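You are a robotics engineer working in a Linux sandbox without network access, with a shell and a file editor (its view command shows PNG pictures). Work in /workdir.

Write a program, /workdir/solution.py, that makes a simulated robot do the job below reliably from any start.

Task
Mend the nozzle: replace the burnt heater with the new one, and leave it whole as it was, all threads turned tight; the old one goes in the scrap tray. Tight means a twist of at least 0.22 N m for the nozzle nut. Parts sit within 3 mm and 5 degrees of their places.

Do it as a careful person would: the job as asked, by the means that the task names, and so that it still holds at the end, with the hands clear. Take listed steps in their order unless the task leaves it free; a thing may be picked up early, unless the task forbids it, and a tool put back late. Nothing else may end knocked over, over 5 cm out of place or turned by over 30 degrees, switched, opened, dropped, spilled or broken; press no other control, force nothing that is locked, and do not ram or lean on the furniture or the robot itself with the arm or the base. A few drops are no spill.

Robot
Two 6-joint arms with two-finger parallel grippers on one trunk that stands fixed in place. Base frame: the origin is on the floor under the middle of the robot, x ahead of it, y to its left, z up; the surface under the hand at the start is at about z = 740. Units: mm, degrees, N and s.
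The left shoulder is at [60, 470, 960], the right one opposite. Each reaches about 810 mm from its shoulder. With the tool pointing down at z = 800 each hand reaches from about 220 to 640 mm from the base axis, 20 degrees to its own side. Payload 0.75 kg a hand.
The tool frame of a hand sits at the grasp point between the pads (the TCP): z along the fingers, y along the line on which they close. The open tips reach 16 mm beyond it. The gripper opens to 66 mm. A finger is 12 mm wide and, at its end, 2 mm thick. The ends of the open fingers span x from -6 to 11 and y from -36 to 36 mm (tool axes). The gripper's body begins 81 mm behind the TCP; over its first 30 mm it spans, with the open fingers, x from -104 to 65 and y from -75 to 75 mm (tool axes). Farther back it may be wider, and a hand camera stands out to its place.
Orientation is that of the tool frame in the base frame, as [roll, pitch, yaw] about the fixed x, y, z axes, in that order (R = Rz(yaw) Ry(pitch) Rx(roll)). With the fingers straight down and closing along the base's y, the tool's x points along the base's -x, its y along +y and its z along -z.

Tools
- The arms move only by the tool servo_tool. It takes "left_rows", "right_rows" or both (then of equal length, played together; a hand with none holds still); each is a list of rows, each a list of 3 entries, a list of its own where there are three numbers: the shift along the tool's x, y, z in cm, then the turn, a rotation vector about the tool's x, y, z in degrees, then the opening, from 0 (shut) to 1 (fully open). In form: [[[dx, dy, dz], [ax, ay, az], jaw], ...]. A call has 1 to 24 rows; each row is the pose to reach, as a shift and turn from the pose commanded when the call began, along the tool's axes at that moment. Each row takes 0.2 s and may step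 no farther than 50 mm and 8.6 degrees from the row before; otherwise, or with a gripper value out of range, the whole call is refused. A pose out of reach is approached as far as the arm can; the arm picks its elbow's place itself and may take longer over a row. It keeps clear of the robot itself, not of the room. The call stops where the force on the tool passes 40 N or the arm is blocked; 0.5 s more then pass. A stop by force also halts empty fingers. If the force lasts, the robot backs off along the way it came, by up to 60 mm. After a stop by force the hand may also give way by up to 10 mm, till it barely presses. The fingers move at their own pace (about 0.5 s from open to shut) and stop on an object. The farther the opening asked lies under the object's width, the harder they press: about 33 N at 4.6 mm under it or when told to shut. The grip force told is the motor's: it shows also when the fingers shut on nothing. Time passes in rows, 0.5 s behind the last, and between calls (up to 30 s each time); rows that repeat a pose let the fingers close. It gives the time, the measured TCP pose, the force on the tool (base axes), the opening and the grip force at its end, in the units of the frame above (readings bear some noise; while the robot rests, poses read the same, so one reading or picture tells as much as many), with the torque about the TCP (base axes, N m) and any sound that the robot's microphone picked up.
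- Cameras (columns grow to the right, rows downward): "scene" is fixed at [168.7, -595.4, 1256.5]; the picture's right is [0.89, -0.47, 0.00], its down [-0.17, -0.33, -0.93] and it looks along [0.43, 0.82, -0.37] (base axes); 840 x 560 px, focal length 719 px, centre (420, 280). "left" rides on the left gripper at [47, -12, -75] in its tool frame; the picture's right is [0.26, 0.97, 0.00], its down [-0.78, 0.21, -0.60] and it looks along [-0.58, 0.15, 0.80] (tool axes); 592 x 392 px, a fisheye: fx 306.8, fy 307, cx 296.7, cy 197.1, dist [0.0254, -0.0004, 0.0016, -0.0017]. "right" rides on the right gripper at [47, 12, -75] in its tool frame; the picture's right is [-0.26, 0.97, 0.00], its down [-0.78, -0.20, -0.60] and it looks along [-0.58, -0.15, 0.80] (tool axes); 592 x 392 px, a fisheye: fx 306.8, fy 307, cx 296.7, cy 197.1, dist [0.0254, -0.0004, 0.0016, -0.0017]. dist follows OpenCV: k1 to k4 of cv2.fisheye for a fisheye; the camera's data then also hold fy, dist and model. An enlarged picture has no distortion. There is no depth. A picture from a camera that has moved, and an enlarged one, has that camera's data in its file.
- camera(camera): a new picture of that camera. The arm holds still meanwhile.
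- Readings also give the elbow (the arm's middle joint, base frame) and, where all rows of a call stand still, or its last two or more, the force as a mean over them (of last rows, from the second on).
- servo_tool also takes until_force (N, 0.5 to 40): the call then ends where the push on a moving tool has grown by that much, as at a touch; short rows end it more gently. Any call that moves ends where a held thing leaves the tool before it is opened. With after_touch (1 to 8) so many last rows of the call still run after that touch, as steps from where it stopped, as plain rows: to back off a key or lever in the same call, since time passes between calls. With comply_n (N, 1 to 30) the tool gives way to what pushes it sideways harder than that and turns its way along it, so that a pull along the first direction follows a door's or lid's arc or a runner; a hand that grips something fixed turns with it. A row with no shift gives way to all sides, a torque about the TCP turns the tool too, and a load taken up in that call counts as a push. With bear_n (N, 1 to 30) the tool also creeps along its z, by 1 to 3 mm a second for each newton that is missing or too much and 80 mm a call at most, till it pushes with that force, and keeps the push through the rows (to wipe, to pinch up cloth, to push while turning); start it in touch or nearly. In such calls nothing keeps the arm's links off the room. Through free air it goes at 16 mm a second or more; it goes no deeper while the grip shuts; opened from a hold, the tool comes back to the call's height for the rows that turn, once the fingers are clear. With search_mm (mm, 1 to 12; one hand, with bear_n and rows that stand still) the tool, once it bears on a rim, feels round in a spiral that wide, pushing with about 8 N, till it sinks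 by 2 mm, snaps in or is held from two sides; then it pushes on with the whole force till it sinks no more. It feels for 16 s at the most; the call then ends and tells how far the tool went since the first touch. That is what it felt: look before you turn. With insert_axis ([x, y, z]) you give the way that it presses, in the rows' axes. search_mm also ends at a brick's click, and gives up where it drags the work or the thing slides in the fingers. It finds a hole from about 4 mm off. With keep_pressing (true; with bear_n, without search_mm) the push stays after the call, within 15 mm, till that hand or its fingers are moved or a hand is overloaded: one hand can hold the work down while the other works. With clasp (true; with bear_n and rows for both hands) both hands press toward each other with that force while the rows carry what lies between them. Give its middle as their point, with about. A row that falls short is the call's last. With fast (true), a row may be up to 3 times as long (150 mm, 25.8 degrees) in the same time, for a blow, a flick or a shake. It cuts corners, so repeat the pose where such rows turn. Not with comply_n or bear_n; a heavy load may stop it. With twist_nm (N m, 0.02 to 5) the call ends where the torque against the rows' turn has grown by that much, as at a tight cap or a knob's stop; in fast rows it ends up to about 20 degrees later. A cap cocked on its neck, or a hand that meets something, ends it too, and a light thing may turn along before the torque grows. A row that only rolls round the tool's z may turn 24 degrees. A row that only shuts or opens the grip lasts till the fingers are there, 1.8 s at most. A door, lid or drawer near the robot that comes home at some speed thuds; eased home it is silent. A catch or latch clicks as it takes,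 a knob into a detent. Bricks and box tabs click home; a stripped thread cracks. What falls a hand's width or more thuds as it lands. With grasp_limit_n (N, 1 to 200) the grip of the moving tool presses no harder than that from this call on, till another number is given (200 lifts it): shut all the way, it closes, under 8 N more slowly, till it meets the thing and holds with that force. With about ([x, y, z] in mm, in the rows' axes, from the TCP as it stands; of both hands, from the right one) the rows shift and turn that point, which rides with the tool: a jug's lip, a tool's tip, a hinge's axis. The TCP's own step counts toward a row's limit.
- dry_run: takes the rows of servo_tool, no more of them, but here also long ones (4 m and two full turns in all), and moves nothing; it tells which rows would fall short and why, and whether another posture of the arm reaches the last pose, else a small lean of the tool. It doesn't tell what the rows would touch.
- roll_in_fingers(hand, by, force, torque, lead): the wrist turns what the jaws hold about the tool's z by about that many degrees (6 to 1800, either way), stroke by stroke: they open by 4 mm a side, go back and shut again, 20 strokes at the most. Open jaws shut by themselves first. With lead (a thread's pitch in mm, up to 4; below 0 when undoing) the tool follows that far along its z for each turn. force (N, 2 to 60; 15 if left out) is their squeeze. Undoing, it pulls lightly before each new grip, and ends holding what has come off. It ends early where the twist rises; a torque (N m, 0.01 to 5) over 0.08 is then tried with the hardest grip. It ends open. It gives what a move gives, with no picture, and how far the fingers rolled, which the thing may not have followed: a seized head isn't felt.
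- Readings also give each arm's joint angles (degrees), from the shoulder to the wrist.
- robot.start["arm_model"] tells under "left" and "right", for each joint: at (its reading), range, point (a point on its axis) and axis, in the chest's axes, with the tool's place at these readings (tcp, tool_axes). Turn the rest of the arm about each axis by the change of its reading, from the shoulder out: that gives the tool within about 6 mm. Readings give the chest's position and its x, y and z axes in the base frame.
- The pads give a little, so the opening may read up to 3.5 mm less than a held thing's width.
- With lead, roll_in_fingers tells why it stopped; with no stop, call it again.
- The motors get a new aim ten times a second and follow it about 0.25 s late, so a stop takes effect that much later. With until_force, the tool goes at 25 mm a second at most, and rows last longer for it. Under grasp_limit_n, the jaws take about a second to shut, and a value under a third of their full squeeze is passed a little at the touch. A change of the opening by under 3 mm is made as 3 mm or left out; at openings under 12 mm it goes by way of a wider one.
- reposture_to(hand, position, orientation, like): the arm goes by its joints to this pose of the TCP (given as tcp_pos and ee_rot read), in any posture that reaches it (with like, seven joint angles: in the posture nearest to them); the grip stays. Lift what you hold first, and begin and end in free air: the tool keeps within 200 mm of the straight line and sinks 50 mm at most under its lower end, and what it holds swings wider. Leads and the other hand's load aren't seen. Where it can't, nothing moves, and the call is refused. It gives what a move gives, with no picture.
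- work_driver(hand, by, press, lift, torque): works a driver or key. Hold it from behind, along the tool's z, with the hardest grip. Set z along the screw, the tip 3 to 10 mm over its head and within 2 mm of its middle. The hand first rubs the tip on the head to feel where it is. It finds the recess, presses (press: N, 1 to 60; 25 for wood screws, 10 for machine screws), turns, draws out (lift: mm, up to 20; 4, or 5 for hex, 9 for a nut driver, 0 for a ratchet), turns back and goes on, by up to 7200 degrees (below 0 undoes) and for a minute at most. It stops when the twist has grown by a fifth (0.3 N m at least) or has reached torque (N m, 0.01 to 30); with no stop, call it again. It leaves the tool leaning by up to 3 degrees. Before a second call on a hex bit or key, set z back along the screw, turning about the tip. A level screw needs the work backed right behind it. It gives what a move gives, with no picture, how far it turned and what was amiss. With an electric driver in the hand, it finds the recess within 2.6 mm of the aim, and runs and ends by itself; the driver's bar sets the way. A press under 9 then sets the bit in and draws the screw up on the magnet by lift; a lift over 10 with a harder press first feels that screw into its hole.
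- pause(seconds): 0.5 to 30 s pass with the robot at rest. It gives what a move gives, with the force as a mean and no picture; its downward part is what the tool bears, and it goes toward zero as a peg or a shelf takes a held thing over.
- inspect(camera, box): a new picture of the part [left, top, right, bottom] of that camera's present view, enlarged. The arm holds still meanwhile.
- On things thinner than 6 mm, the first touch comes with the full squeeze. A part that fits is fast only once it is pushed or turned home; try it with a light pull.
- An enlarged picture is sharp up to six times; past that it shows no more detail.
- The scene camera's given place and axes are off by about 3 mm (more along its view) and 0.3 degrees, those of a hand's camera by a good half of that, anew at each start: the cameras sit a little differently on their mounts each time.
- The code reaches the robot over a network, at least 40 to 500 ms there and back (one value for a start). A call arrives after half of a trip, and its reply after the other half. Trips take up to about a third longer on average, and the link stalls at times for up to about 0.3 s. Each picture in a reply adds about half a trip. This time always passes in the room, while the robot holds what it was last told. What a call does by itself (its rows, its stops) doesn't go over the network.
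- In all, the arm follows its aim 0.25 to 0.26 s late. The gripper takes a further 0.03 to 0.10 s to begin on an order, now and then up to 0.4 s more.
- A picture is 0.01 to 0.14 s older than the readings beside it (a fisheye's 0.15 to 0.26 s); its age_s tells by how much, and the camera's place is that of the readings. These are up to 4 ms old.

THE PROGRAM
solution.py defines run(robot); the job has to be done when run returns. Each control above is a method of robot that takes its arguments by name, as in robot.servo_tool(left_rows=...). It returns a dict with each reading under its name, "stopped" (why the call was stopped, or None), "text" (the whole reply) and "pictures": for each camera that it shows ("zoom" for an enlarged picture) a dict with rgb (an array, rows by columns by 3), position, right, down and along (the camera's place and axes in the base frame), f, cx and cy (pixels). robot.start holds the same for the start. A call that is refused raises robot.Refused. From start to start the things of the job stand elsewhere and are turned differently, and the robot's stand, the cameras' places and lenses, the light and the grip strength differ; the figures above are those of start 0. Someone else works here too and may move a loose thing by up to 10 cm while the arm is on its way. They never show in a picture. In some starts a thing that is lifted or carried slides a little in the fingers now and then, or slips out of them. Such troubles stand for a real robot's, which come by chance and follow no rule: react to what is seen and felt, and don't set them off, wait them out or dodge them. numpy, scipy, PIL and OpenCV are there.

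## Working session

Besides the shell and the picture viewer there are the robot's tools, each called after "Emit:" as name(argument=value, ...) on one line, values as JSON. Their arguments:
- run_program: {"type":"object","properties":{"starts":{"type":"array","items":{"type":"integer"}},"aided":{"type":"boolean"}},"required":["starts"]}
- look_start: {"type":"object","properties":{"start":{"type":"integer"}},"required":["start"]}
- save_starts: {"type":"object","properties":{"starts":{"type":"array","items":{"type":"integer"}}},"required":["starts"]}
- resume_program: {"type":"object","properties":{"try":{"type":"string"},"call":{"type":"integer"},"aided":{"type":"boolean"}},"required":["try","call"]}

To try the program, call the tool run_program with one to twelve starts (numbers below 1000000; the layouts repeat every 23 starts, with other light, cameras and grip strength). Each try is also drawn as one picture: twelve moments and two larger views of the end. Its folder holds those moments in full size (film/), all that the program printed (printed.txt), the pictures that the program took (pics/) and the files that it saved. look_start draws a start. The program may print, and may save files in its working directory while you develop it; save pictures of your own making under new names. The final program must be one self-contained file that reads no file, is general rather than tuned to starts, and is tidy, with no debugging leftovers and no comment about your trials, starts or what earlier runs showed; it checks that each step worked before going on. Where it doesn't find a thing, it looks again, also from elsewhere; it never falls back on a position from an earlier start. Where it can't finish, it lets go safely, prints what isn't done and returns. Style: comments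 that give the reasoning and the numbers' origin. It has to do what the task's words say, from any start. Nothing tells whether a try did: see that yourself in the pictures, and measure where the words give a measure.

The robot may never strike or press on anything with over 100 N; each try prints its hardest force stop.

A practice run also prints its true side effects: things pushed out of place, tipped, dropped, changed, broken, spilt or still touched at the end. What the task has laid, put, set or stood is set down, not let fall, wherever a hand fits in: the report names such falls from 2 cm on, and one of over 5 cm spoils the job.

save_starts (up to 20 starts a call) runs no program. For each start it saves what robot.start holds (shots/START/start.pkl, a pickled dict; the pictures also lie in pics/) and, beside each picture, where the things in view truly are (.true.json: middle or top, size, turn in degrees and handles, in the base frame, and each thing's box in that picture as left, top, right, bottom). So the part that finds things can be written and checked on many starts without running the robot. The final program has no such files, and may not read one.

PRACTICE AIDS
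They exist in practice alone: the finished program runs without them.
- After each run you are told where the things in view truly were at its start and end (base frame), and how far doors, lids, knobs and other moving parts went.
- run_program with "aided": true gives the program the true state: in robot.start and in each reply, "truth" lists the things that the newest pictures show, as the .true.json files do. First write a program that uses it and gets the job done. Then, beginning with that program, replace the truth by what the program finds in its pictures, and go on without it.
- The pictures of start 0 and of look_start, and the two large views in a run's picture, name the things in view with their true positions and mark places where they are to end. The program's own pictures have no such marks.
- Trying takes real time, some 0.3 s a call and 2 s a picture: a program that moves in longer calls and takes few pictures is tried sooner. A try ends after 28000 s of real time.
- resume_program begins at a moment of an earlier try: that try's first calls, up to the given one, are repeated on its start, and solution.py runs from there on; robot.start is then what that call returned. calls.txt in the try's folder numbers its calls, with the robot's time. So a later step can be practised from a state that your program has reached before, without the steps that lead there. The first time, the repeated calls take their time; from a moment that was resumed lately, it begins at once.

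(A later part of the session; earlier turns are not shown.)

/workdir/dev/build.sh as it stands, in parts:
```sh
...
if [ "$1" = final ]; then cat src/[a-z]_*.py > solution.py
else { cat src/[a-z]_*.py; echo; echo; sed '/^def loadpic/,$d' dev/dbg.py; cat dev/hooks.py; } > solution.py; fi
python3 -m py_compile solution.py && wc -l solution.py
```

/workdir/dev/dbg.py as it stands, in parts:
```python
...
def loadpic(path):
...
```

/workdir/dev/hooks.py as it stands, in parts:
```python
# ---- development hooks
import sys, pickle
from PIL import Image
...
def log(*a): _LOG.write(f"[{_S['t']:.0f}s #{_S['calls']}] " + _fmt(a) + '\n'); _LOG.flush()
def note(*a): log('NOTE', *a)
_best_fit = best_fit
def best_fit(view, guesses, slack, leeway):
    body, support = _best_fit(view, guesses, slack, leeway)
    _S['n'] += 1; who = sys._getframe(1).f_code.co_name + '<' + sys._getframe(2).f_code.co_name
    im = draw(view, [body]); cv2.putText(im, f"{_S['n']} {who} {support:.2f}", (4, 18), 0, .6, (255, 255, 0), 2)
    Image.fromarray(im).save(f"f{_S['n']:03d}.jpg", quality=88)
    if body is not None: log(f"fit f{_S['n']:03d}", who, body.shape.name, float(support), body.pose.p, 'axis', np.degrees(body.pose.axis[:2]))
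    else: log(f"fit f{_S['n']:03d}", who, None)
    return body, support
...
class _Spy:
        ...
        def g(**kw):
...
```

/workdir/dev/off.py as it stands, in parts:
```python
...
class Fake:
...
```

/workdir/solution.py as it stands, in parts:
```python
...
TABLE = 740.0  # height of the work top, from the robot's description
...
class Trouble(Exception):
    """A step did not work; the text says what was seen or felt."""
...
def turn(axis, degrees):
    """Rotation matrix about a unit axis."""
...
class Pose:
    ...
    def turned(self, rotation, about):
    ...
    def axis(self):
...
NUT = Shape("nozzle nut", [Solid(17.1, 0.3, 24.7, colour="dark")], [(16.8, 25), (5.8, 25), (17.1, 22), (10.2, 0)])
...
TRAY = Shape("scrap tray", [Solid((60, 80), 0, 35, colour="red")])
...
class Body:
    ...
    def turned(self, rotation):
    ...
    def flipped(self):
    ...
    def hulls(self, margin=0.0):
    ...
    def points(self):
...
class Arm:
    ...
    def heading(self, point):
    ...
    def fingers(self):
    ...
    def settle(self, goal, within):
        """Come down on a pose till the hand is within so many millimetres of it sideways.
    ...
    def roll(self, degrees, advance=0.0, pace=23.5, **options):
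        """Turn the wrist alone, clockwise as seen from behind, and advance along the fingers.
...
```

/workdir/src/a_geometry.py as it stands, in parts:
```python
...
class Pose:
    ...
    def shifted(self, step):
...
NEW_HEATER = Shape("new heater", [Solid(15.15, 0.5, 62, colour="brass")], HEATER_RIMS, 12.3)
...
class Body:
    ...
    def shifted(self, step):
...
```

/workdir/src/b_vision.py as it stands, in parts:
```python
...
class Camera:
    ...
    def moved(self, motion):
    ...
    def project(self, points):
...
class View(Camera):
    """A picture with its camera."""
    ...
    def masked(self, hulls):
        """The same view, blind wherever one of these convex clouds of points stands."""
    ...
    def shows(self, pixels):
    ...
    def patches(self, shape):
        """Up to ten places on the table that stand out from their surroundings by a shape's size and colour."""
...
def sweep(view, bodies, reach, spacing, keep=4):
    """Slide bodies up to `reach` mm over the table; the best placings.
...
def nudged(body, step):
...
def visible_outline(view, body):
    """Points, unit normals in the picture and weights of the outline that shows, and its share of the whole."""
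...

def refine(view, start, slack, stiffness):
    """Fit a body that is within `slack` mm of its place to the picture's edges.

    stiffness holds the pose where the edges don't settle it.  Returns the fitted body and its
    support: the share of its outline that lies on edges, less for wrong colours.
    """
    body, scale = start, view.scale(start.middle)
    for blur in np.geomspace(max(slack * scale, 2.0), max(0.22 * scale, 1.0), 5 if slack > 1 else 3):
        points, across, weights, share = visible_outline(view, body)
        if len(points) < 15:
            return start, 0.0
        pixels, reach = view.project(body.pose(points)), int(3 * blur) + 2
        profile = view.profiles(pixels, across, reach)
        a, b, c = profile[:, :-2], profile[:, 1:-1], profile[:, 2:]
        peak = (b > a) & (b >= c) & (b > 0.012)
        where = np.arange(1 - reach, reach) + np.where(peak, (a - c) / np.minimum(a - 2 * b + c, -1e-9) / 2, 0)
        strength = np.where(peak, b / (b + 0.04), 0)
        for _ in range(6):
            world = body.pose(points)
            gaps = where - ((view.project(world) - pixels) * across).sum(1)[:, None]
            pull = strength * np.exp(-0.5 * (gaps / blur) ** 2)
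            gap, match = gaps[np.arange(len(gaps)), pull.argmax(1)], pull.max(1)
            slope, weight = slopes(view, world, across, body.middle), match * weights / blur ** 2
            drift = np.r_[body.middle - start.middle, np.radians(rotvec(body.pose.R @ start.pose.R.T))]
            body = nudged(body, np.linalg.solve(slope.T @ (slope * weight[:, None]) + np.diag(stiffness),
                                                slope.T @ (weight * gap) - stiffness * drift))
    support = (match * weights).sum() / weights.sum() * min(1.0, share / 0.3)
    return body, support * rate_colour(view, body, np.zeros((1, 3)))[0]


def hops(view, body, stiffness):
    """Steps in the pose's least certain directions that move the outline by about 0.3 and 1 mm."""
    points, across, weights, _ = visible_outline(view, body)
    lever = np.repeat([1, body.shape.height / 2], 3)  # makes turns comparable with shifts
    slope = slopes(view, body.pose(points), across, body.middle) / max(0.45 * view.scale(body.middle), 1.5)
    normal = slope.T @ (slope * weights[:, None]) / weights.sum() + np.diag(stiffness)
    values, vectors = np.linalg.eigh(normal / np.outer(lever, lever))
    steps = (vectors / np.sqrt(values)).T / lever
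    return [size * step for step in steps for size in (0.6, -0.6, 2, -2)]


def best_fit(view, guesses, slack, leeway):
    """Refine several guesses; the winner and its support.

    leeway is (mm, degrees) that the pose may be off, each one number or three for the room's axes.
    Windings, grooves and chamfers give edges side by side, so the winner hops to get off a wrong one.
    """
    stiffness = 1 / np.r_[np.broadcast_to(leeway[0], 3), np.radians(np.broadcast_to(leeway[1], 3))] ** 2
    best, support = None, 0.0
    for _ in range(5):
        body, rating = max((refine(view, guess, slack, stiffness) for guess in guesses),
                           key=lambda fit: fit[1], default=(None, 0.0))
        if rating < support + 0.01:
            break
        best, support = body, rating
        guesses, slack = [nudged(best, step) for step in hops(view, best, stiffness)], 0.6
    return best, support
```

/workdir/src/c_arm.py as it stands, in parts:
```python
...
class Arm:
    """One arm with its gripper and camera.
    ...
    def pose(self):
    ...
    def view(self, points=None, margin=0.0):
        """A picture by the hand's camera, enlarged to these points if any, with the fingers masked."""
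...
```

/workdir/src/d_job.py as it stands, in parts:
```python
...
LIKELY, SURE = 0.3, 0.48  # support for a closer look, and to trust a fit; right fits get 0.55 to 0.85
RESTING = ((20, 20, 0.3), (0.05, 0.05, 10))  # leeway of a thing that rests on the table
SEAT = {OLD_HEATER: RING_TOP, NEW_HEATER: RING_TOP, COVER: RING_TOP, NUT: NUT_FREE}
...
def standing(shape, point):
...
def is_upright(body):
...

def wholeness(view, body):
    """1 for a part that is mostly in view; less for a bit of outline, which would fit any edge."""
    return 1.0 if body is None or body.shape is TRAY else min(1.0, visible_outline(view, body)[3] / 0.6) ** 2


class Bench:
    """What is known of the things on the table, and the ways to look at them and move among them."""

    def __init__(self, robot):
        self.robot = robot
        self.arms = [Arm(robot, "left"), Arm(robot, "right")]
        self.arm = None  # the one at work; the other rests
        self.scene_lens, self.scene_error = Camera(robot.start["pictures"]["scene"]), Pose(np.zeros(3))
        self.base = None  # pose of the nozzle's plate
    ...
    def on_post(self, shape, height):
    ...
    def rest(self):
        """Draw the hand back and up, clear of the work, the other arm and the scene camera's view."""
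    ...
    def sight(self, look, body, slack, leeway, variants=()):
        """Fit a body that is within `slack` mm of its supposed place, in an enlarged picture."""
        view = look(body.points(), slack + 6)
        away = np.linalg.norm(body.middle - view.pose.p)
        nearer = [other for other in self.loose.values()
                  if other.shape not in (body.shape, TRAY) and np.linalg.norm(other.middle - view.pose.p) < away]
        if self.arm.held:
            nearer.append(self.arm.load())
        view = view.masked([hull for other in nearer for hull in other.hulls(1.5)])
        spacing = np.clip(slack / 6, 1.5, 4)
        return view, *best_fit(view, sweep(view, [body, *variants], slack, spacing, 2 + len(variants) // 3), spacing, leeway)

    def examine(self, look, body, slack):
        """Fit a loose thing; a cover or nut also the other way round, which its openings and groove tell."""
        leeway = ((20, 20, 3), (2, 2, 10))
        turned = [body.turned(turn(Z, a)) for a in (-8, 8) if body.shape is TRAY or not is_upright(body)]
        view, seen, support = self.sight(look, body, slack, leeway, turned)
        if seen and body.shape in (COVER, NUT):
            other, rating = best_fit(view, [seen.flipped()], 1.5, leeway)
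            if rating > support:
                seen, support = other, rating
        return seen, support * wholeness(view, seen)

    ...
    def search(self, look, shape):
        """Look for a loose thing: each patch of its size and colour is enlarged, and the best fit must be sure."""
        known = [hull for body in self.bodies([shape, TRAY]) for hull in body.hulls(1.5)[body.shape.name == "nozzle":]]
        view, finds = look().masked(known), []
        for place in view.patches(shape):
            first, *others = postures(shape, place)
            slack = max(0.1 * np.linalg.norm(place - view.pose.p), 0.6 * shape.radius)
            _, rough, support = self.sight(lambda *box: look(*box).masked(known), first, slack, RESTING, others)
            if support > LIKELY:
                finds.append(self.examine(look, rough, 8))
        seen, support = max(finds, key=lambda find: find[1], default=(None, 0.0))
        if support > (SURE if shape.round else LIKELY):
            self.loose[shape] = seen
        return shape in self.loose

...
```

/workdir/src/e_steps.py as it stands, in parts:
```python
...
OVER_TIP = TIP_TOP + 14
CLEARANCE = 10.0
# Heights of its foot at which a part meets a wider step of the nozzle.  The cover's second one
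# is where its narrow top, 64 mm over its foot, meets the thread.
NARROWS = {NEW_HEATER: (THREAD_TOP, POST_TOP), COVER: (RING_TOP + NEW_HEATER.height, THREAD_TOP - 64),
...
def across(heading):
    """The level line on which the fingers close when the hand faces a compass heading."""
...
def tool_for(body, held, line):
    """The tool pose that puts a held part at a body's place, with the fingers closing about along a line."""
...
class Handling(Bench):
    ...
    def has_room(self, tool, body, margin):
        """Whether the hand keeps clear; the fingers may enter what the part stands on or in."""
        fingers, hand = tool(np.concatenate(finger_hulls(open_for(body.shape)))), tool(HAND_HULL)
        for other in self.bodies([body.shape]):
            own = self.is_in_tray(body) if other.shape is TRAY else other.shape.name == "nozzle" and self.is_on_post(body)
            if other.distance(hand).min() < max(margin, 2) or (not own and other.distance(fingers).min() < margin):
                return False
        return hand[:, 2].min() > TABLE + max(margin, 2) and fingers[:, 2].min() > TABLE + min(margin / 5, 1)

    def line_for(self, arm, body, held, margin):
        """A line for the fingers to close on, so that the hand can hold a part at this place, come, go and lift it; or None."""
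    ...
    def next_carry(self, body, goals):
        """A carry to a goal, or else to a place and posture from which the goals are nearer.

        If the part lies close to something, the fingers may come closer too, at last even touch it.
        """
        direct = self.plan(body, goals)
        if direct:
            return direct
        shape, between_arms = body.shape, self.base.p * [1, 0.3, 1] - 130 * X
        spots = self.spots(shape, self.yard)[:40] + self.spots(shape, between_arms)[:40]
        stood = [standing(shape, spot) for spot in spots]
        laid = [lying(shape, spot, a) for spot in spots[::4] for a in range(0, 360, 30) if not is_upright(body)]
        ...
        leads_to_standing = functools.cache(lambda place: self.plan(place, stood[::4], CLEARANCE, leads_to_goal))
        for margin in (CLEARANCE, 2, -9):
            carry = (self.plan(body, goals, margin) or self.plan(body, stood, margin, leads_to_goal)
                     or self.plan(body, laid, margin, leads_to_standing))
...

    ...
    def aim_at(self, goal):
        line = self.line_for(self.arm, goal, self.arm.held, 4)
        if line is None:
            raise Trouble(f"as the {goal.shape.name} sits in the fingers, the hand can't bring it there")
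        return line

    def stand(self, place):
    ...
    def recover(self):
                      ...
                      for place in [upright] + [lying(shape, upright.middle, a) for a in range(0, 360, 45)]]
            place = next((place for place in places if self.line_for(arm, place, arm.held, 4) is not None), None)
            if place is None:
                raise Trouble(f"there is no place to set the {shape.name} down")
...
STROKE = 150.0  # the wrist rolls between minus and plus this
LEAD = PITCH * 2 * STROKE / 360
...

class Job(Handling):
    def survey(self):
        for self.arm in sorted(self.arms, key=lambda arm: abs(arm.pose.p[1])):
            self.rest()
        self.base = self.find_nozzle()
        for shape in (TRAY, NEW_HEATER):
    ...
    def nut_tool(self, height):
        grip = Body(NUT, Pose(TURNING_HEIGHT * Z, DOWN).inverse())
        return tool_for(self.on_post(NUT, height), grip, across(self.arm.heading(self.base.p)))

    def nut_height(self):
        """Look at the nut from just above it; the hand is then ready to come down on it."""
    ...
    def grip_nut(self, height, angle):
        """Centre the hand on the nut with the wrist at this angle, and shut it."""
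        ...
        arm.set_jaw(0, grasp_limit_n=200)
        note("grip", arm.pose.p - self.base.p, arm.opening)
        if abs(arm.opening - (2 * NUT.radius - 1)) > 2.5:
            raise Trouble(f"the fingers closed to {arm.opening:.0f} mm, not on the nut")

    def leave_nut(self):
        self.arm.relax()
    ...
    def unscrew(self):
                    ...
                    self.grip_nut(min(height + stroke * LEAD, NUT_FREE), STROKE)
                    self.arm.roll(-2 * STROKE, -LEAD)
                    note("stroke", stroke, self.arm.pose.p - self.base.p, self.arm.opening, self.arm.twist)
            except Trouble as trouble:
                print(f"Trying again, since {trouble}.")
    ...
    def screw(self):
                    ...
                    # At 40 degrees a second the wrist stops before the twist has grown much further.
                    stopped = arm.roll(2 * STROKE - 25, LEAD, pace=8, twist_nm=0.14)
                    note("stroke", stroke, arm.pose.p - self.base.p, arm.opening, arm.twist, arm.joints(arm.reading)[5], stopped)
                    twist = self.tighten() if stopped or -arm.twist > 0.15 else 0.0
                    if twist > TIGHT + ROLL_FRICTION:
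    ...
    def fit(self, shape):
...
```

View /tmp/m.png

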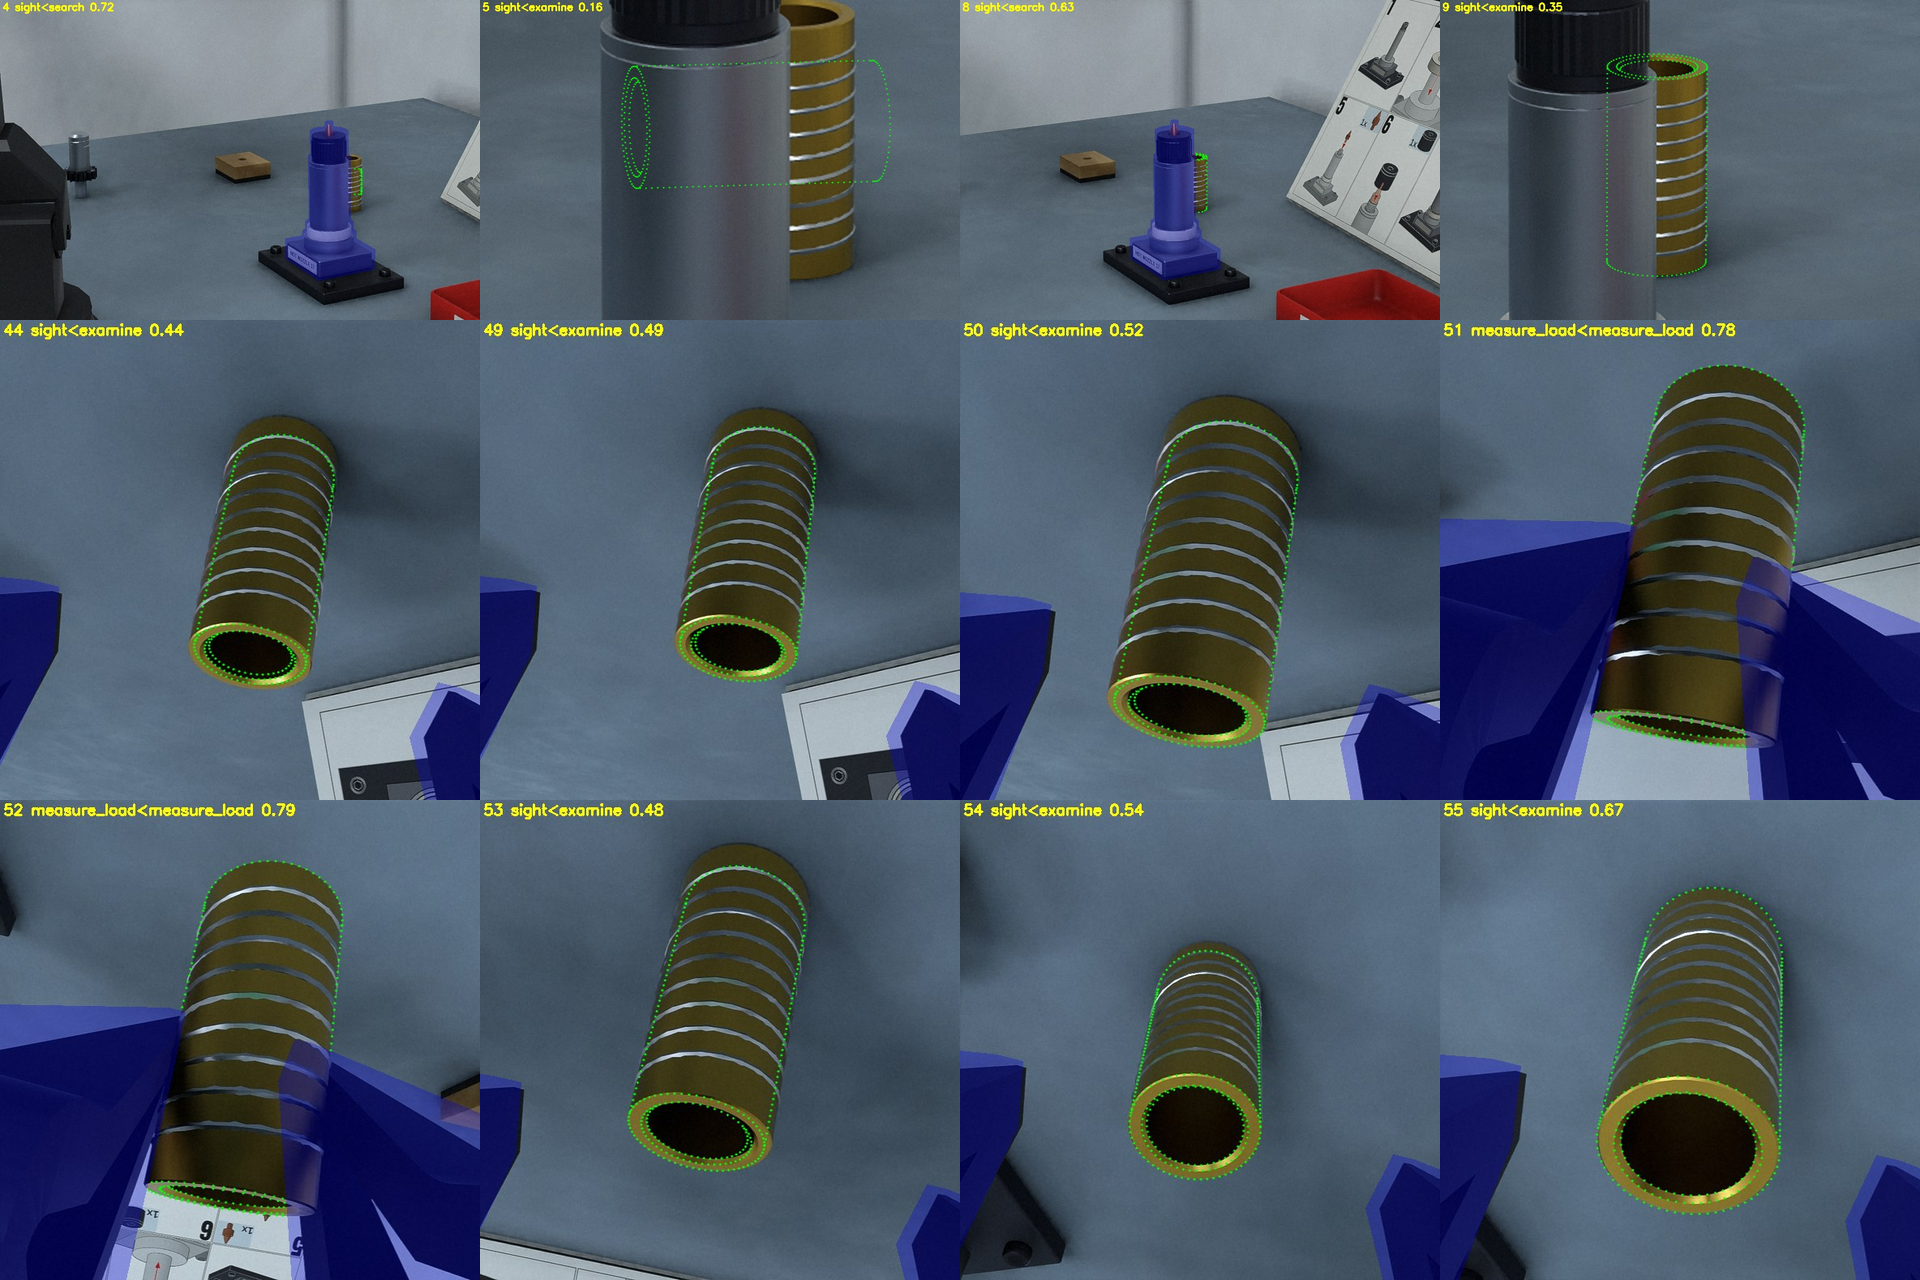

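```bash
cd /workdir; sed -n '160,205p' runs/014_start13/calls.txt | tr '\n' ';'; echo; ls runs/014_start13/pics | grep png | sed -n '55,85p' | tr '\n' ' '; head -c 600 runs/014_start13/pics/$(ls runs/014_start13/pics | grep zoom.json | tail -1)
```

```text
160 319.6 s servo_tool;161 319.6 s camera;162 323.1 s servo_tool;163 323.2 s camera;164 327.5 s servo_tool;165 332.9 s servo_tool;166 335.4 s servo_tool;167 335.4 s inspect;168 341.7 s servo_tool;169 341.8 s camera;170 341.9 s inspect;171 342.6 s inspect;172 343.4 s inspect;173 344.5 s inspect;174 347.9 s servo_tool;175 348.0 s camera;176 351.9 s servo_tool;177 351.9 s camera;178 357.4 s servo_tool;179 358.6 s servo_tool;180 358.6 s inspect;181 361.0 s servo_tool;182 361.0 s inspect;183 365.0 s servo_tool;184 366.1 s servo_tool;185 367.9 s servo_tool;186 369.9 s servo_tool;187 369.9 s inspect;188 375.9 s servo_tool;189 378.9 s servo_tool;190 378.9 s inspect;191 382.0 s servo_tool;192 384.1 s servo_tool;193 385.5 s servo_tool;194 386.3 s servo_tool;195 387.4 s servo_tool;196 389.8 s servo_tool;197 390.9 s servo_tool;198 391.0 s inspect;199 397.2 s servo_tool;200 398.9 s servo_tool;201 399.0 s inspect;202 401.8 s servo_tool;203 401.8 s inspect;204 405.6 s servo_tool;205 406.8 s servo_tool;
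207_zoom.png 208_zoom.png 209_zoom.png 210_zoom.png 212_left.png 214_left.png 217_zoom.png 220_zoom.png 225_zoom.png 228_zoom.png 237_zoom.png 240_zoom.png 242_zoom.png 248_zoom.png 250_zoom.png 251_zoom.png 254_zoom.png 255_zoom.png 257_zoom.png 258_zoom.png 274_zoom.png 275_zoom.png 278_zoom.png 280_zoom.png 288_zoom.png 290_zoom.png 291_zoom.png 297_zoom.png 298_zoom.png 308_zoom.png 309_zoom.png {"position": [442.5, 120.5, 1008.9], "right": [0.3633, 0.9302, -0.0519], "down": [0.7438, -0.256, 0.6175], "along": [0.5612, -0.2628, -0.7849], "f": 1232.6, "cx": 290.0, "cy": 664.5, "age_s": 0.214}
```

```bash
cd /workdir; cat > /tmp/t9.py <<'EOF'
exec(open('/workdir/dev/off.py').read())
import time
arm = Arm(Fake(13), 'left')
cases = [('217', (637, 85)), ('220', (637, 85)), ('237', (434, 266)), ('240', (434, 266))]
leeway = ((20, 20, 3), (2, 2, 10))
def best_fit2(view, guesses, slack, leeway):
    stiffness = 1 / np.r_[np.broadcast_to(leeway[0], 3), np.radians(np.broadcast_to(leeway[1], 3))] ** 2
    best, support = None, 0.0
    guesses = [(g, slack) for g in guesses]
    for _ in range(5):
        body, rating = max((refine(view, guess, sl, stiffness) for guess, sl in guesses), key=lambda fit: fit[1], default=(None, 0.0))
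        if rating < support + 0.01: break
        best, support = body, rating
        st = hops(view, best, stiffness)
        guesses = [(nudged(best, step), 0.6) for step in st]
        if MODE == 1: guesses += [(nudged(best, 2.5 * step), 1.5) for k, step in enumerate(st) if k % 4 > 1]
        if MODE == 2: guesses += [(best.shifted(k * (best.middle - view.pose.p)), 1.5) for k in (-.1, -.05, .05, .1)]
        if MODE == 3: guesses += [(best.shifted(k * (best.middle - view.pose.p)), 3) for k in (-.08, .08)]
    return best, support
for MODE in (0, 1, 2, 3):
  print('mode', MODE); t = time.time()
  for pic, xy in cases:
    v = View(loadpic(f'runs/014_start13/pics/{pic}_zoom')); out = []
    for dz in (-12, -8, -4, 0, 4, 8, 12):
        body = standing(NEW_HEATER, xy).shifted(dz * Z)
        b, s = best_fit2(v, sweep(v, [body], 30, 4, 2), 4, leeway)
        out.append(f'{s:.2f}/{b.pose.p[2]:.0f}')
    print(pic, out)
  print(time.time() - t)
EOF
python3 /tmp/t9.py
```

```text
mode 0
217 ['0.43/738', '0.44/739', '0.45/739', '0.49/743', '0.69/747', '0.68/747', '0.69/747']
220 ['0.30/727', '0.50/744', '0.40/739', '0.52/745', '0.52/745', '0.74/748', '0.75/748']
237 ['0.42/730', '0.48/735', '0.47/736', '0.69/739', '0.69/739', '0.70/739', '0.70/740']
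240 ['0.55/743', '0.52/740', '0.49/739', '0.64/744', '0.64/744', '0.64/745', '0.65/745']
19.088672399520874
mode 1
217 ['0.70/747', '0.70/747', '0.70/747', '0.70/747', '0.69/747', '0.70/747', '0.69/747']
220 ['0.30/727', '0.74/748', '0.74/748', '0.75/748', '0.75/748', '0.75/748', '0.75/748']
237 ['0.42/730', '0.70/739', '0.70/740', '0.69/739', '0.70/739', '0.70/739', '0.70/740']
240 ['0.64/744', '0.64/744', '0.64/744', '0.65/744', '0.65/744', '0.65/744', '0.65/745']
41.65629291534424
mode 2
217 ['0.44/738', '0.69/747', '0.69/747', '0.69/747', '0.69/747', '0.68/747', '0.69/747']
220 ['0.30/727', '0.74/748', '0.74/748', '0.75/748', '0.75/748', '0.75/748', '0.75/748']
237 ['0.42/730', '0.70/740', '0.69/739', '0.69/739', '0.70/739', '0.70/739', '0.70/740']
240 ['0.65/744', '0.66/745', '0.65/744', '0.65/744', '0.64/744', '0.65/744', '0.65/745']
25.40211820602417
mode 3
217 ['0.68/747', '0.70/747', '0.69/747', '0.70/747', '0.69/747', '0.69/747', '0.69/747']
220 ['0.32/727', '0.74/748', '0.73/748', '0.75/748', '0.74/748', '0.75/748', '0.75/748']
237 ['0.42/730', '0.69/739', '0.69/739', '0.69/739', '0.69/739', '0.70/739', '0.70/740']
240 ['0.65/745', '0.65/744', '0.65/745', '0.65/745', '0.65/745', '0.65/744', '0.65/745']
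28.373152017593384
```

```bash
cd /workdir; python3 - <<'EOF'
p='src/b_vision.py'; s=open(p).read()
s=s.replace('def refine(view, start, slack, stiffness):','def refine(view, start, slack, stiffness, needed):')
s=s.replace('''    support: the share of its outline that lies on edges, less for wrong colours.
''','''    support: the share of its outline that lies on edges, less for wrong colours, and less if not
    the needed share of it is in view, since a bit of outline would fit any edge.
''')
s=s.replace('min(1.0, share / 0.3)','min(1.0, share / needed) ** 2')
s=s.replace('''    """Steps in the pose's least certain directions that move the outline by about 0.3 and 1 mm."""''','''    """Poses some way off in the least certain directions, each with the millimetres by which its outline has moved."""''')
s=s.replace('''    return [size * step for step in steps for size in (0.6, -0.6, 2, -2)]''','''    return [(nudged(body, size * step), 0.45 * abs(size)) for step in steps for size in (0.6, -0.6, 2, -2, 5, -5)]''')
old=s[s.index('def best_fit('):]
new='''def best_fit(view, guesses, slack, leeway, needed=0.3):
    """Refine several guesses; the winner and its support.

    leeway is (mm, degrees) that the pose may be off, each one number or three for the room's axes.
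    Windings, grooves and chamfers give edges side by side, so the winner hops to get off a wrong one.
    """
    stiffness = 1 / np.r_[np.broadcast_to(leeway[0], 3), np.radians(np.broadcast_to(leeway[1], 3))] ** 2
    best, support, starts = None, 0.0, [(guess, slack) for guess in guesses]
    for _ in range(5):
        body, rating = max((refine(view, *start, stiffness, needed) for start in starts),
                           key=lambda fit: fit[1], default=(None, 0.0))
        if rating < support + 0.01:
            break
        best, support = body, rating
        if support < 0.2:  # nothing like it
            break
        starts = [(hop, max(0.6, 0.66 * moved)) for hop, moved in hops(view, best, stiffness)]
    return best, support
'''
s=s.replace(old,new)
open(p,'w').write(s)

p='src/d_job.py'; s=open(p).read()
old=s[s.index('def wholeness('):s.index('class Bench:')]
s=s.replace(old,'')
s=s.replace('return seen, support * wholeness(view, seen)','return seen, support')
s=s.replace('''        return view, *best_fit(view, sweep(view, [body, *variants], slack, spacing, 2 + len(variants) // 3), spacing, leeway)
''','''        guesses = sweep(view, [body, *variants], slack, spacing, 3 + len(variants) // 4)
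        return view, *best_fit(view, guesses, spacing, leeway, WHOLE if body.shape.round else 0.3)
''')
s=s.replace('''        turned = [body.turned(turn(Z, a)) for a in (-8, 8) if body.shape is TRAY or not is_upright(body)]
        view, seen, support = self.sight(look, body, slack, leeway, turned)
''','''        turned = [body.turned(turn(Z, a)) for a in (-8, 8) if body.shape is TRAY or not is_upright(body)]
        view, seen, support = self.sight(look, body, slack, leeway, turned + [body.shifted(z * Z) for z in (-8, 8)])
''')
s=s.replace('''best_fit(view, [seen.flipped()], 1.5, leeway)''','''best_fit(view, [seen.flipped()], 1.5, leeway, WHOLE)''')
s=s.replace('''RESTING = (''','''WHOLE = 0.6  # share of a loose part's outline that has to be in view
RESTING = (''')
s=s.replace('''        for place in view.patches(shape):
            first, *others''','''        for place in view.patches(shape):
            if not view.masked([hull for seen, support in finds if support > SURE for hull in seen.hulls(4)]).shows(view.project(place)):
                continue
            first, *others''')
open(p,'w').write(s)

p='src/e_steps.py'; s=open(p).read()
s=s.replace('''        return hand[:, 2].min() > TABLE + max(margin, 2) and fingers[:, 2].min() > TABLE + min(margin / 5, 1)
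''','''        under_part = body.points()[:, 2].min() - fingers[:, 2].min()
        return hand[:, 2].min() > TABLE + max(margin, 2) and under_part < 4.5 - margin / 2
''')
s=s.replace('''        line = self.line_for(self.arm, goal, self.arm.held, 4)
        if line is None:
            raise Trouble(f"as the {goal.shape.name} sits in the fingers, the hand can't bring it there")
        return line
''','''        for margin in MARGINS:
            line = self.line_for(self.arm, goal, self.arm.held, margin)
            if line is not None:
                return line
        raise Trouble(f"as the {goal.shape.name} sits in the fingers, the hand can't bring it there")
''')
s=s.replace('for margin in (CLEARANCE, 2, -9):','for margin in MARGINS:')
s=s.replace('''CLEARANCE = 10.0
''','''CLEARANCE = 10.0
MARGINS = (CLEARANCE, 2.0, -9.0)  # where there is no such room, the fingers may come closer, at last even touch
''')
s=s.replace('''        """A carry to a goal, or else to a place and posture from which the goals are nearer.

        If the part lies close to something, the fingers may come closer too, at last even touch it.
        """
''','''        """A carry to a goal, or else to a place and posture from which the goals are nearer."""
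''')
s=s.replace('''            place = next((place for place in places if self.line_for(arm, place, arm.held, 4) is not None), None)
''','''            place = next((place for margin in MARGINS for place in places
                          if self.line_for(arm, place, arm.held, margin) is not None), None)
''')

s=s.replace('''class Job(Handling):
    def survey(self):
''','''class Job(Handling):
    nut_shift = np.zeros(3)  # where the fingers feel the nut, against where the camera shows it

    def survey(self):
''')
s=s.replace('''        return tool_for(self.on_post(NUT, height), grip, across(self.arm.heading(self.base.p)))
''','''        return tool_for(self.on_post(NUT, height).shifted(self.nut_shift), grip, across(self.arm.heading(self.base.p)))

    def feel_nut(self):
        """The shut fingers have drawn the soft arm to the nut's middle along their line; aim there from now on."""
        pose = self.arm.pose
        line = pose.R @ Y * [1, 1, 0]
        self.nut_shift = np.clip(self.nut_shift + 0.8 * line * (line @ (pose.p - self.base.p - self.nut_shift)), -6, 6)
''')
s=s.replace('''            raise Trouble(f"the fingers closed to {arm.opening:.0f} mm, not on the nut")
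''','''            raise Trouble(f"the fingers closed to {arm.opening:.0f} mm, not on the nut")
        self.feel_nut()
''')
s=s.replace('''                    self.arm.roll(-2 * STROKE, -LEAD)
''','''                    self.arm.roll(-2 * STROKE, -LEAD)
                    self.feel_nut()
''')
s=s.replace('''pace=8, twist_nm=0.14)
''','''pace=8, twist_nm=0.14)
                    self.feel_nut()
''')
s=s.replace('note("grip", arm.pose.p - self.base.p, arm.opening)','note("grip", arm.pose.p - self.base.p, arm.opening, self.nut_shift)')
open(p,'w').write(s)

p='dev/hooks.py'; s=open(p).read()
s=s.replace('''def best_fit(view, guesses, slack, leeway):
    body, support = _best_fit(view, guesses, slack, leeway)
''','''def best_fit(view, guesses, slack, leeway, needed=0.3):
    body, support = _best_fit(view, guesses, slack, leeway, needed)
''')
s=s.replace('''    if body is not None: log(f"fit f{_S['n']:03d}", who, body.shape.name, float(support), body.pose.p, 'axis', np.degrees(body.pose.axis[:2]))
''','''    if body is not None: log(f"fit f{_S['n']:03d}", who, body.shape.name, float(support), body.pose.p, 'axis', np.degrees(body.pose.axis[:2]), 'share', float(visible_outline(view, body)[3]))
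    if body is not None: pickle.dump(dict(md5=hashlib.md5(view.rgb.tobytes()).hexdigest(), pose=(view.pose.p, view.pose.R), blind=cv2.imencode('.png', view.blind)[1], shape=body.shape.name, solids=[vars(x) for x in body.shape.solids], guesses=[(g.pose.p, g.pose.R) for g in guesses], slack=slack, leeway=leeway, needed=needed, who=who, result=(body.pose.p, body.pose.R, support)), open(f"f{_S['n']:03d}.pkl", 'wb'))
''').replace('import sys, pickle','import sys, pickle, hashlib')
open(p,'w').write(s)
EOF
cat > dev/e10.py <<'EOF'


_run0 = _run
def _run(robot):
    """the whole job, then the breakaway twist of the nut"""
    global Job
    jobs = []; J = Job
    class Job(J):
        def __init__(s, r): J.__init__(s, r); jobs.append(s)
    _run0(robot); job = jobs[0]; arm = job.arm
    h = job.nut_height(); arm.settle(job.nut_tool(h + 6), 1.5); job.grip_nut(h, 60)
    out = []
    for k in range(26):
        arm.roll(-1.0); out.append(f'{arm.twist:.2f}')
    print('breakaway', ' '.join(out))
    job.leave_nut(); job.rest()
EOF
dev/build.sh; cat dev/e10.py >> solution.py; python3 -m py_compile solution.py; (timeout 550 python3 /tmp/t6.py 1 45 > /tmp/o1 2>&1 &  timeout 550 python3 /tmp/t6.py 2 45 > /tmp/o2 2>&1; wait); cat /tmp/o1 /tmp/o2
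```

```text
1606 solution.py
Counter({3: 29, 2: 14, 1: 2})
(490, -150) nozzle nut [ 466.78 -285.75  752.5 ] [ 0. -0. -1.] r=446 rel=-114 ['FAIL'] 0.1s
(490, 100) cover tube [601.6   54.68 759.1 ] [-0.49 -0.87  0.  ] r=683 rel=-82 ['FAIL'] 0.2s
Counter({3: 30, 2: 12, 'FAIL': 2, 1: 1})
```

Emit:
run_program(starts=[1,8,10,7,4,6,9,11], aided=true)

```text
start 1: the program ran to its end; ended at 957 s after 390 calls; force stops 0; side effects: none; picture: runs/015_start1/film.png
truly, at the start (base frame, mm): insulating ring middle [490.0, 100.0, 787.0], turned -90.0 degrees; new heater middle [613.0, 209.0, 771.0], turned 55.0 degrees; cover tube middle [490.0, 100.0, 825.0], turned -90.0 degrees; copper tip middle [490.0, 100.0, 877.0], turned -90.0 degrees; nozzle nut middle [490.0, 100.0, 872.0], turned -90.0 degrees; scrap top [560.0, -140.0, 744.0], turned -90.0 degrees; geared core middle [360.0, 480.0, 780.0], turned -81.0 degrees
truly, at the end (base frame, mm): insulating ring middle [490.0, 100.0, 787.0], turned -89.0 degrees; new heater middle [490.0, 100.0, 823.0], turned 33.0 degrees; cover tube middle [490.0, 99.0, 825.0], turned -88.0 degrees; copper tip middle [490.0, 100.0, 877.0], turned -90.0 degrees; nozzle nut middle [490.0, 100.0, 872.0], turned 93.0 degrees; burnt heater middle [557.0, -119.0, 775.0], turned -128.0 degrees; scrap top [560.0, -140.0, 744.0], turned -90.0 degrees; geared core middle [360.0, 480.0, 780.0], turned -81.0 degrees
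Done: the heater is replaced and the nut is tight.
breakaway 0.10 0.10 0.12 0.12 0.19 0.20 0.28 0.25 0.33 0.34 0.34 0.31 0.29 0.27 0.22 0.21 0.19 0.20 0.15 0.15 0.16 0.13 0.15 0.08 0.07 0.10

start 8: the program ran to its end; ended at 1013 s after 423 calls; force stops 0; side effects: none; picture: runs/015_start8/film.png
truly, at the start (base frame, mm): insulating ring middle [490.0, -100.0, 787.0], turned -90.0 degrees; new heater middle [475.0, 111.0, 771.0], turned -154.0 degrees; cover tube middle [490.0, -100.0, 825.0], turned -90.0 degrees; copper tip middle [490.0, -100.0, 877.0], turned -90.0 degrees; nozzle nut middle [490.0, -100.0, 872.0], turned -90.0 degrees; scrap top [560.0, -340.0, 744.0], turned -90.0 degrees; scrap tray middle [560.0, -340.0, 757.0], turned -90.0 degrees; geared core middle [360.0, 280.0, 780.0], turned -81.0 degrees; leaflet middle [762.0, -110.0, 873.0], turned -94.0 degrees
truly, at the end (base frame, mm): insulating ring middle [490.0, -100.0, 787.0], turned -90.0 degrees; new heater middle [490.0, -100.0, 823.0], turned 177.0 degrees; cover tube middle [491.0, -100.0, 825.0], turned -93.0 degrees; copper tip middle [490.0, -100.0, 877.0], turned -89.0 degrees; nozzle nut middle [490.0, -100.0, 872.0], turned -95.0 degrees; burnt heater middle [561.0, -337.0, 775.0], turned -118.0 degrees; scrap top [561.0, -340.0, 744.0], turned -90.0 degrees; geared core middle [360.0, 280.0, 780.0], turned -81.0 degrees
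Trying again, since the nozzle nut is not where it was.
Done: the heater is replaced and the nut is tight.
breakaway 0.20 0.36 0.32 0.32 0.29 0.23 0.24 0.20 0.21 0.20 0.16 0.12 0.14 0.14 0.10 0.08 0.10 0.04 0.06 0.09 0.05 0.05 0.05 0.01 0.07 0.05

start 10: the program ran to its end; ended at 861 s after 394 calls; force stops 0; side effects: none; picture: runs/015_start10/film.png
truly, at the start (base frame, mm): insulating ring middle [540.0, 150.0, 787.0], turned -90.0 degrees; new heater middle [447.0, 72.0, 771.0], turned -127.0 degrees; cover tube middle [540.0, 150.0, 825.0], turned -90.0 degrees; copper tip middle [540.0, 150.0, 877.0], turned -90.0 degrees; nozzle nut middle [540.0, 150.0, 872.0], turned -90.0 degrees; scrap top [610.0, -90.0, 744.0], turned -90.0 degrees; geared core middle [410.0, 530.0, 780.0], turned -81.0 degrees; scrap tray middle [610.0, -90.0, 757.0], turned -90.0 degrees
truly, at the end (base frame, mm): insulating ring middle [540.0, 150.0, 787.0], turned -90.0 degrees; new heater middle [540.0, 150.0, 823.0], turned -113.0 degrees; cover tube middle [540.0, 149.0, 825.0], turned -90.0 degrees; copper tip middle [540.0, 150.0, 877.0], turned -90.0 degrees; nozzle nut middle [540.0, 150.0, 872.0], turned -64.0 degrees; burnt heater middle [611.0, -88.0, 775.0], turned -135.0 degrees; scrap top [610.0, -90.0, 744.0], turned -90.0 degrees
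Done: the heater is replaced and the nut is tight.
breakaway 0.19 0.30 0.34 0.29 0.28 0.30 0.24 0.20 0.23 0.18 0.14 0.18 0.14 0.15 0.10 0.13 0.09 0.09 0.10 0.02 0.04 0.06 0.02 0.07 0.05 0.08

start 7: the program ran to its end; ended at 839 s after 381 calls; force stops 0; side effects: none; picture: runs/015_start7/film.png
truly, at the start (base frame, mm): insulating ring middle [490.0, -150.0, 787.0], turned -90.0 degrees; new heater middle [529.0, 98.0, 771.0], turned 47.0 degrees; cover tube middle [490.0, -150.0, 825.0], turned -90.0 degrees; copper tip middle [490.0, -150.0, 877.0], turned -90.0 degrees; nozzle nut middle [490.0, -150.0, 872.0], turned -90.0 degrees; scrap top [560.0, -390.0, 744.0], turned -90.0 degrees; geared core middle [360.0, 230.0, 780.0], turned -81.0 degrees; scrap tray middle [560.0, -390.0, 757.0], turned -90.0 degrees
truly, at the end (base frame, mm): insulating ring middle [490.0, -150.0, 787.0], turned -90.0 degrees; new heater middle [490.0, -150.0, 823.0], turned 8.0 degrees; cover tube middle [491.0, -150.0, 825.0], turned -91.0 degrees; copper tip middle [490.0, -150.0, 877.0], turned -90.0 degrees; nozzle nut middle [490.0, -150.0, 872.0], turned -107.0 degrees; burnt heater middle [561.0, -386.0, 775.0], turned -121.0 degrees; scrap top [561.0, -390.0, 744.0], turned -90.0 degrees; geared core middle [360.0, 230.0, 780.0], turned -81.0 degrees
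Done: the heater is replaced and the nut is tight.
breakaway 0.24 0.40 0.42 0.47 0.50 0.39 0.43 0.43 0.27 0.32 0.29 0.26 0.26 0.18 0.19 0.13 0.13 0.15 0.11 0.14 0.11 0.13 0.08 0.08 0.13 0.05

start 4: the program ran to its end; ended at 821 s after 371 calls; force stops 0; side effects: none; picture: runs/015_start4/film.png
truly, at the start (base frame, mm): insulating ring middle [490.0, 200.0, 787.0], turned -90.0 degrees; new heater middle [616.0, 153.0, 771.0], turned 48.0 degrees; cover tube middle [490.0, 200.0, 825.0], turned -90.0 degrees; copper tip middle [490.0, 200.0, 877.0], turned -90.0 degrees; nozzle nut middle [490.0, 200.0, 872.0], turned -90.0 degrees; scrap top [560.0, -40.0, 744.0], turned -90.0 degrees; scrap tray middle [560.0, -40.0, 757.0], turned -90.0 degrees; geared core middle [360.0, 580.0, 780.0], turned -81.0 degrees
truly, at the end (base frame, mm): insulating ring middle [490.0, 200.0, 787.0], turned -90.0 degrees; new heater middle [490.0, 200.0, 823.0], turned 44.0 degrees; cover tube middle [491.0, 200.0, 825.0], turned -88.0 degrees; copper tip middle [490.0, 200.0, 877.0], turned -90.0 degrees; nozzle nut middle [490.0, 200.0, 872.0], turned -61.0 degrees; burnt heater middle [547.0, -39.0, 775.0], turned -121.0 degrees; scrap top [560.0, -40.0, 744.0], turned -90.0 degrees
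Trying again, since as the burnt heater sits in the fingers, the hand can't bring it there.
Done: the heater is replaced and the nut is tight.
breakaway 0.25 0.37 0.33 0.26 0.24 0.20 0.25 0.22 0.19 0.17 0.14 0.14 0.13 0.09 0.12 0.10 0.07 0.07 0.05 0.04 0.04 0.04 0.04 0.02 0.07 0.07

start 6: the program ran to its end; ended at 851 s after 409 calls; force stops 0; side effects: none; picture: runs/015_start6/film.png
truly, at the start (base frame, mm): insulating ring middle [490.0, 100.0, 787.0], turned -90.0 degrees; new heater middle [499.0, 280.0, 771.0], turned -139.0 degrees; cover tube middle [490.0, 100.0, 825.0], turned -90.0 degrees; copper tip middle [490.0, 100.0, 877.0], turned -90.0 degrees; nozzle nut middle [490.0, 100.0, 872.0], turned -90.0 degrees; scrap top [560.0, -140.0, 744.0], turned -90.0 degrees; geared core middle [360.0, 480.0, 780.0], turned -81.0 degrees
truly, at the end (base frame, mm): insulating ring middle [490.0, 100.0, 787.0], turned -89.0 degrees; new heater middle [490.0, 100.0, 823.0], turned -150.0 degrees; cover tube middle [491.0, 100.0, 825.0], turned -85.0 degrees; copper tip middle [490.0, 100.0, 877.0], turned -90.0 degrees; nozzle nut middle [490.0, 100.0, 872.0], turned -75.0 degrees; burnt heater middle [560.0, -133.0, 775.0], turned -131.0 degrees; scrap top [560.0, -140.0, 744.0], turned -90.0 degrees; geared core middle [360.0, 480.0, 780.0], turned -81.0 degrees
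Trying again, since the right arm was stopped: stopped in row 1 (right hand): the held thing left the tool; the commanded pose is now the measured one.
Done: the heater is replaced and the nut is tight.
breakaway 0.18 0.33 0.30 0.24 0.24 0.28 0.19 0.17 0.21 0.17 0.17 0.19 0.12 0.13 0.09 0.14 0.06 0.07 0.11 0.05 0.07 0.03 0.04 0.08 0.03 0.04

start 9: the program ran to its end; ended at 752 s after 385 calls; force stops 0; side effects: none; picture: runs/015_start9/film.png
truly, at the start (base frame, mm): insulating ring middle [490.0, 100.0, 787.0], turned -90.0 degrees; new heater middle [448.0, 272.0, 771.0], turned 122.0 degrees; cover tube middle [490.0, 100.0, 825.0], turned -90.0 degrees; copper tip middle [490.0, 100.0, 877.0], turned -90.0 degrees; nozzle nut middle [490.0, 100.0, 872.0], turned -90.0 degrees; scrap top [560.0, -140.0, 744.0], turned -90.0 degrees; scrap tray middle [560.0, -140.0, 757.0], turned -90.0 degrees
truly, at the end (base frame, mm): insulating ring middle [490.0, 100.0, 787.0], turned -90.0 degrees; new heater middle [490.0, 100.0, 823.0], turned 109.0 degrees; cover tube middle [491.0, 100.0, 825.0], turned -87.0 degrees; copper tip middle [490.0, 100.0, 877.0], turned -90.0 degrees; nozzle nut middle [490.0, 100.0, 872.0], turned -91.0 degrees; burnt heater middle [560.0, -138.0, 775.0], turned -129.0 degrees; scrap top [560.0, -140.0, 744.0], turned -90.0 degrees; geared core middle [360.0, 480.0, 780.0], turned -81.0 degrees
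Done: the heater is replaced and the nut is tight.
breakaway 0.19 0.32 0.32 0.30 0.27 0.26 0.25 0.22 0.21 0.18 0.18 0.13 0.07 0.05 0.08 0.21 0.28 0.32 0.29 0.30 0.28 0.24 0.22 0.18 0.20 0.18

start 11: the program ran to its end; ended at 926 s after 373 calls; force stops 0; side effects: none; picture: runs/015_start11/film.png
truly, at the start (base frame, mm): insulating ring middle [490.0, 100.0, 787.0], turned -90.0 degrees; new heater middle [422.0, 222.0, 771.0], turned -153.0 degrees; cover tube middle [490.0, 100.0, 825.0], turned -90.0 degrees; copper tip middle [490.0, 100.0, 877.0], turned -90.0 degrees; nozzle nut middle [490.0, 100.0, 872.0], turned -90.0 degrees; scrap top [560.0, -140.0, 744.0], turned -90.0 degrees; scrap tray middle [560.0, -140.0, 757.0], turned -90.0 degrees
truly, at the end (base frame, mm): insulating ring middle [490.0, 100.0, 787.0], turned -90.0 degrees; new heater middle [490.0, 100.0, 823.0], turned -160.0 degrees; cover tube middle [491.0, 99.0, 825.0], turned -87.0 degrees; copper tip middle [490.0, 100.0, 877.0], turned -90.0 degrees; nozzle nut middle [490.0, 100.0, 872.0], turned -68.0 degrees; burnt heater middle [561.0, -131.0, 775.0], turned -134.0 degrees; scrap top [560.0, -140.0, 744.0], turned -90.0 degrees; geared core middle [360.0, 480.0, 780.0], turned -81.0 degrees
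Done: the heater is replaced and the nut is tight.
breakaway 0.12 0.25 0.27 0.25 0.21 0.23 0.20 0.16 0.13 0.17 0.11 0.10 0.09 0.03 0.08 0.08 0.07 0.07 0.07 0.08 0.04 0.04 0.04 0.11 0.06 0.02
```

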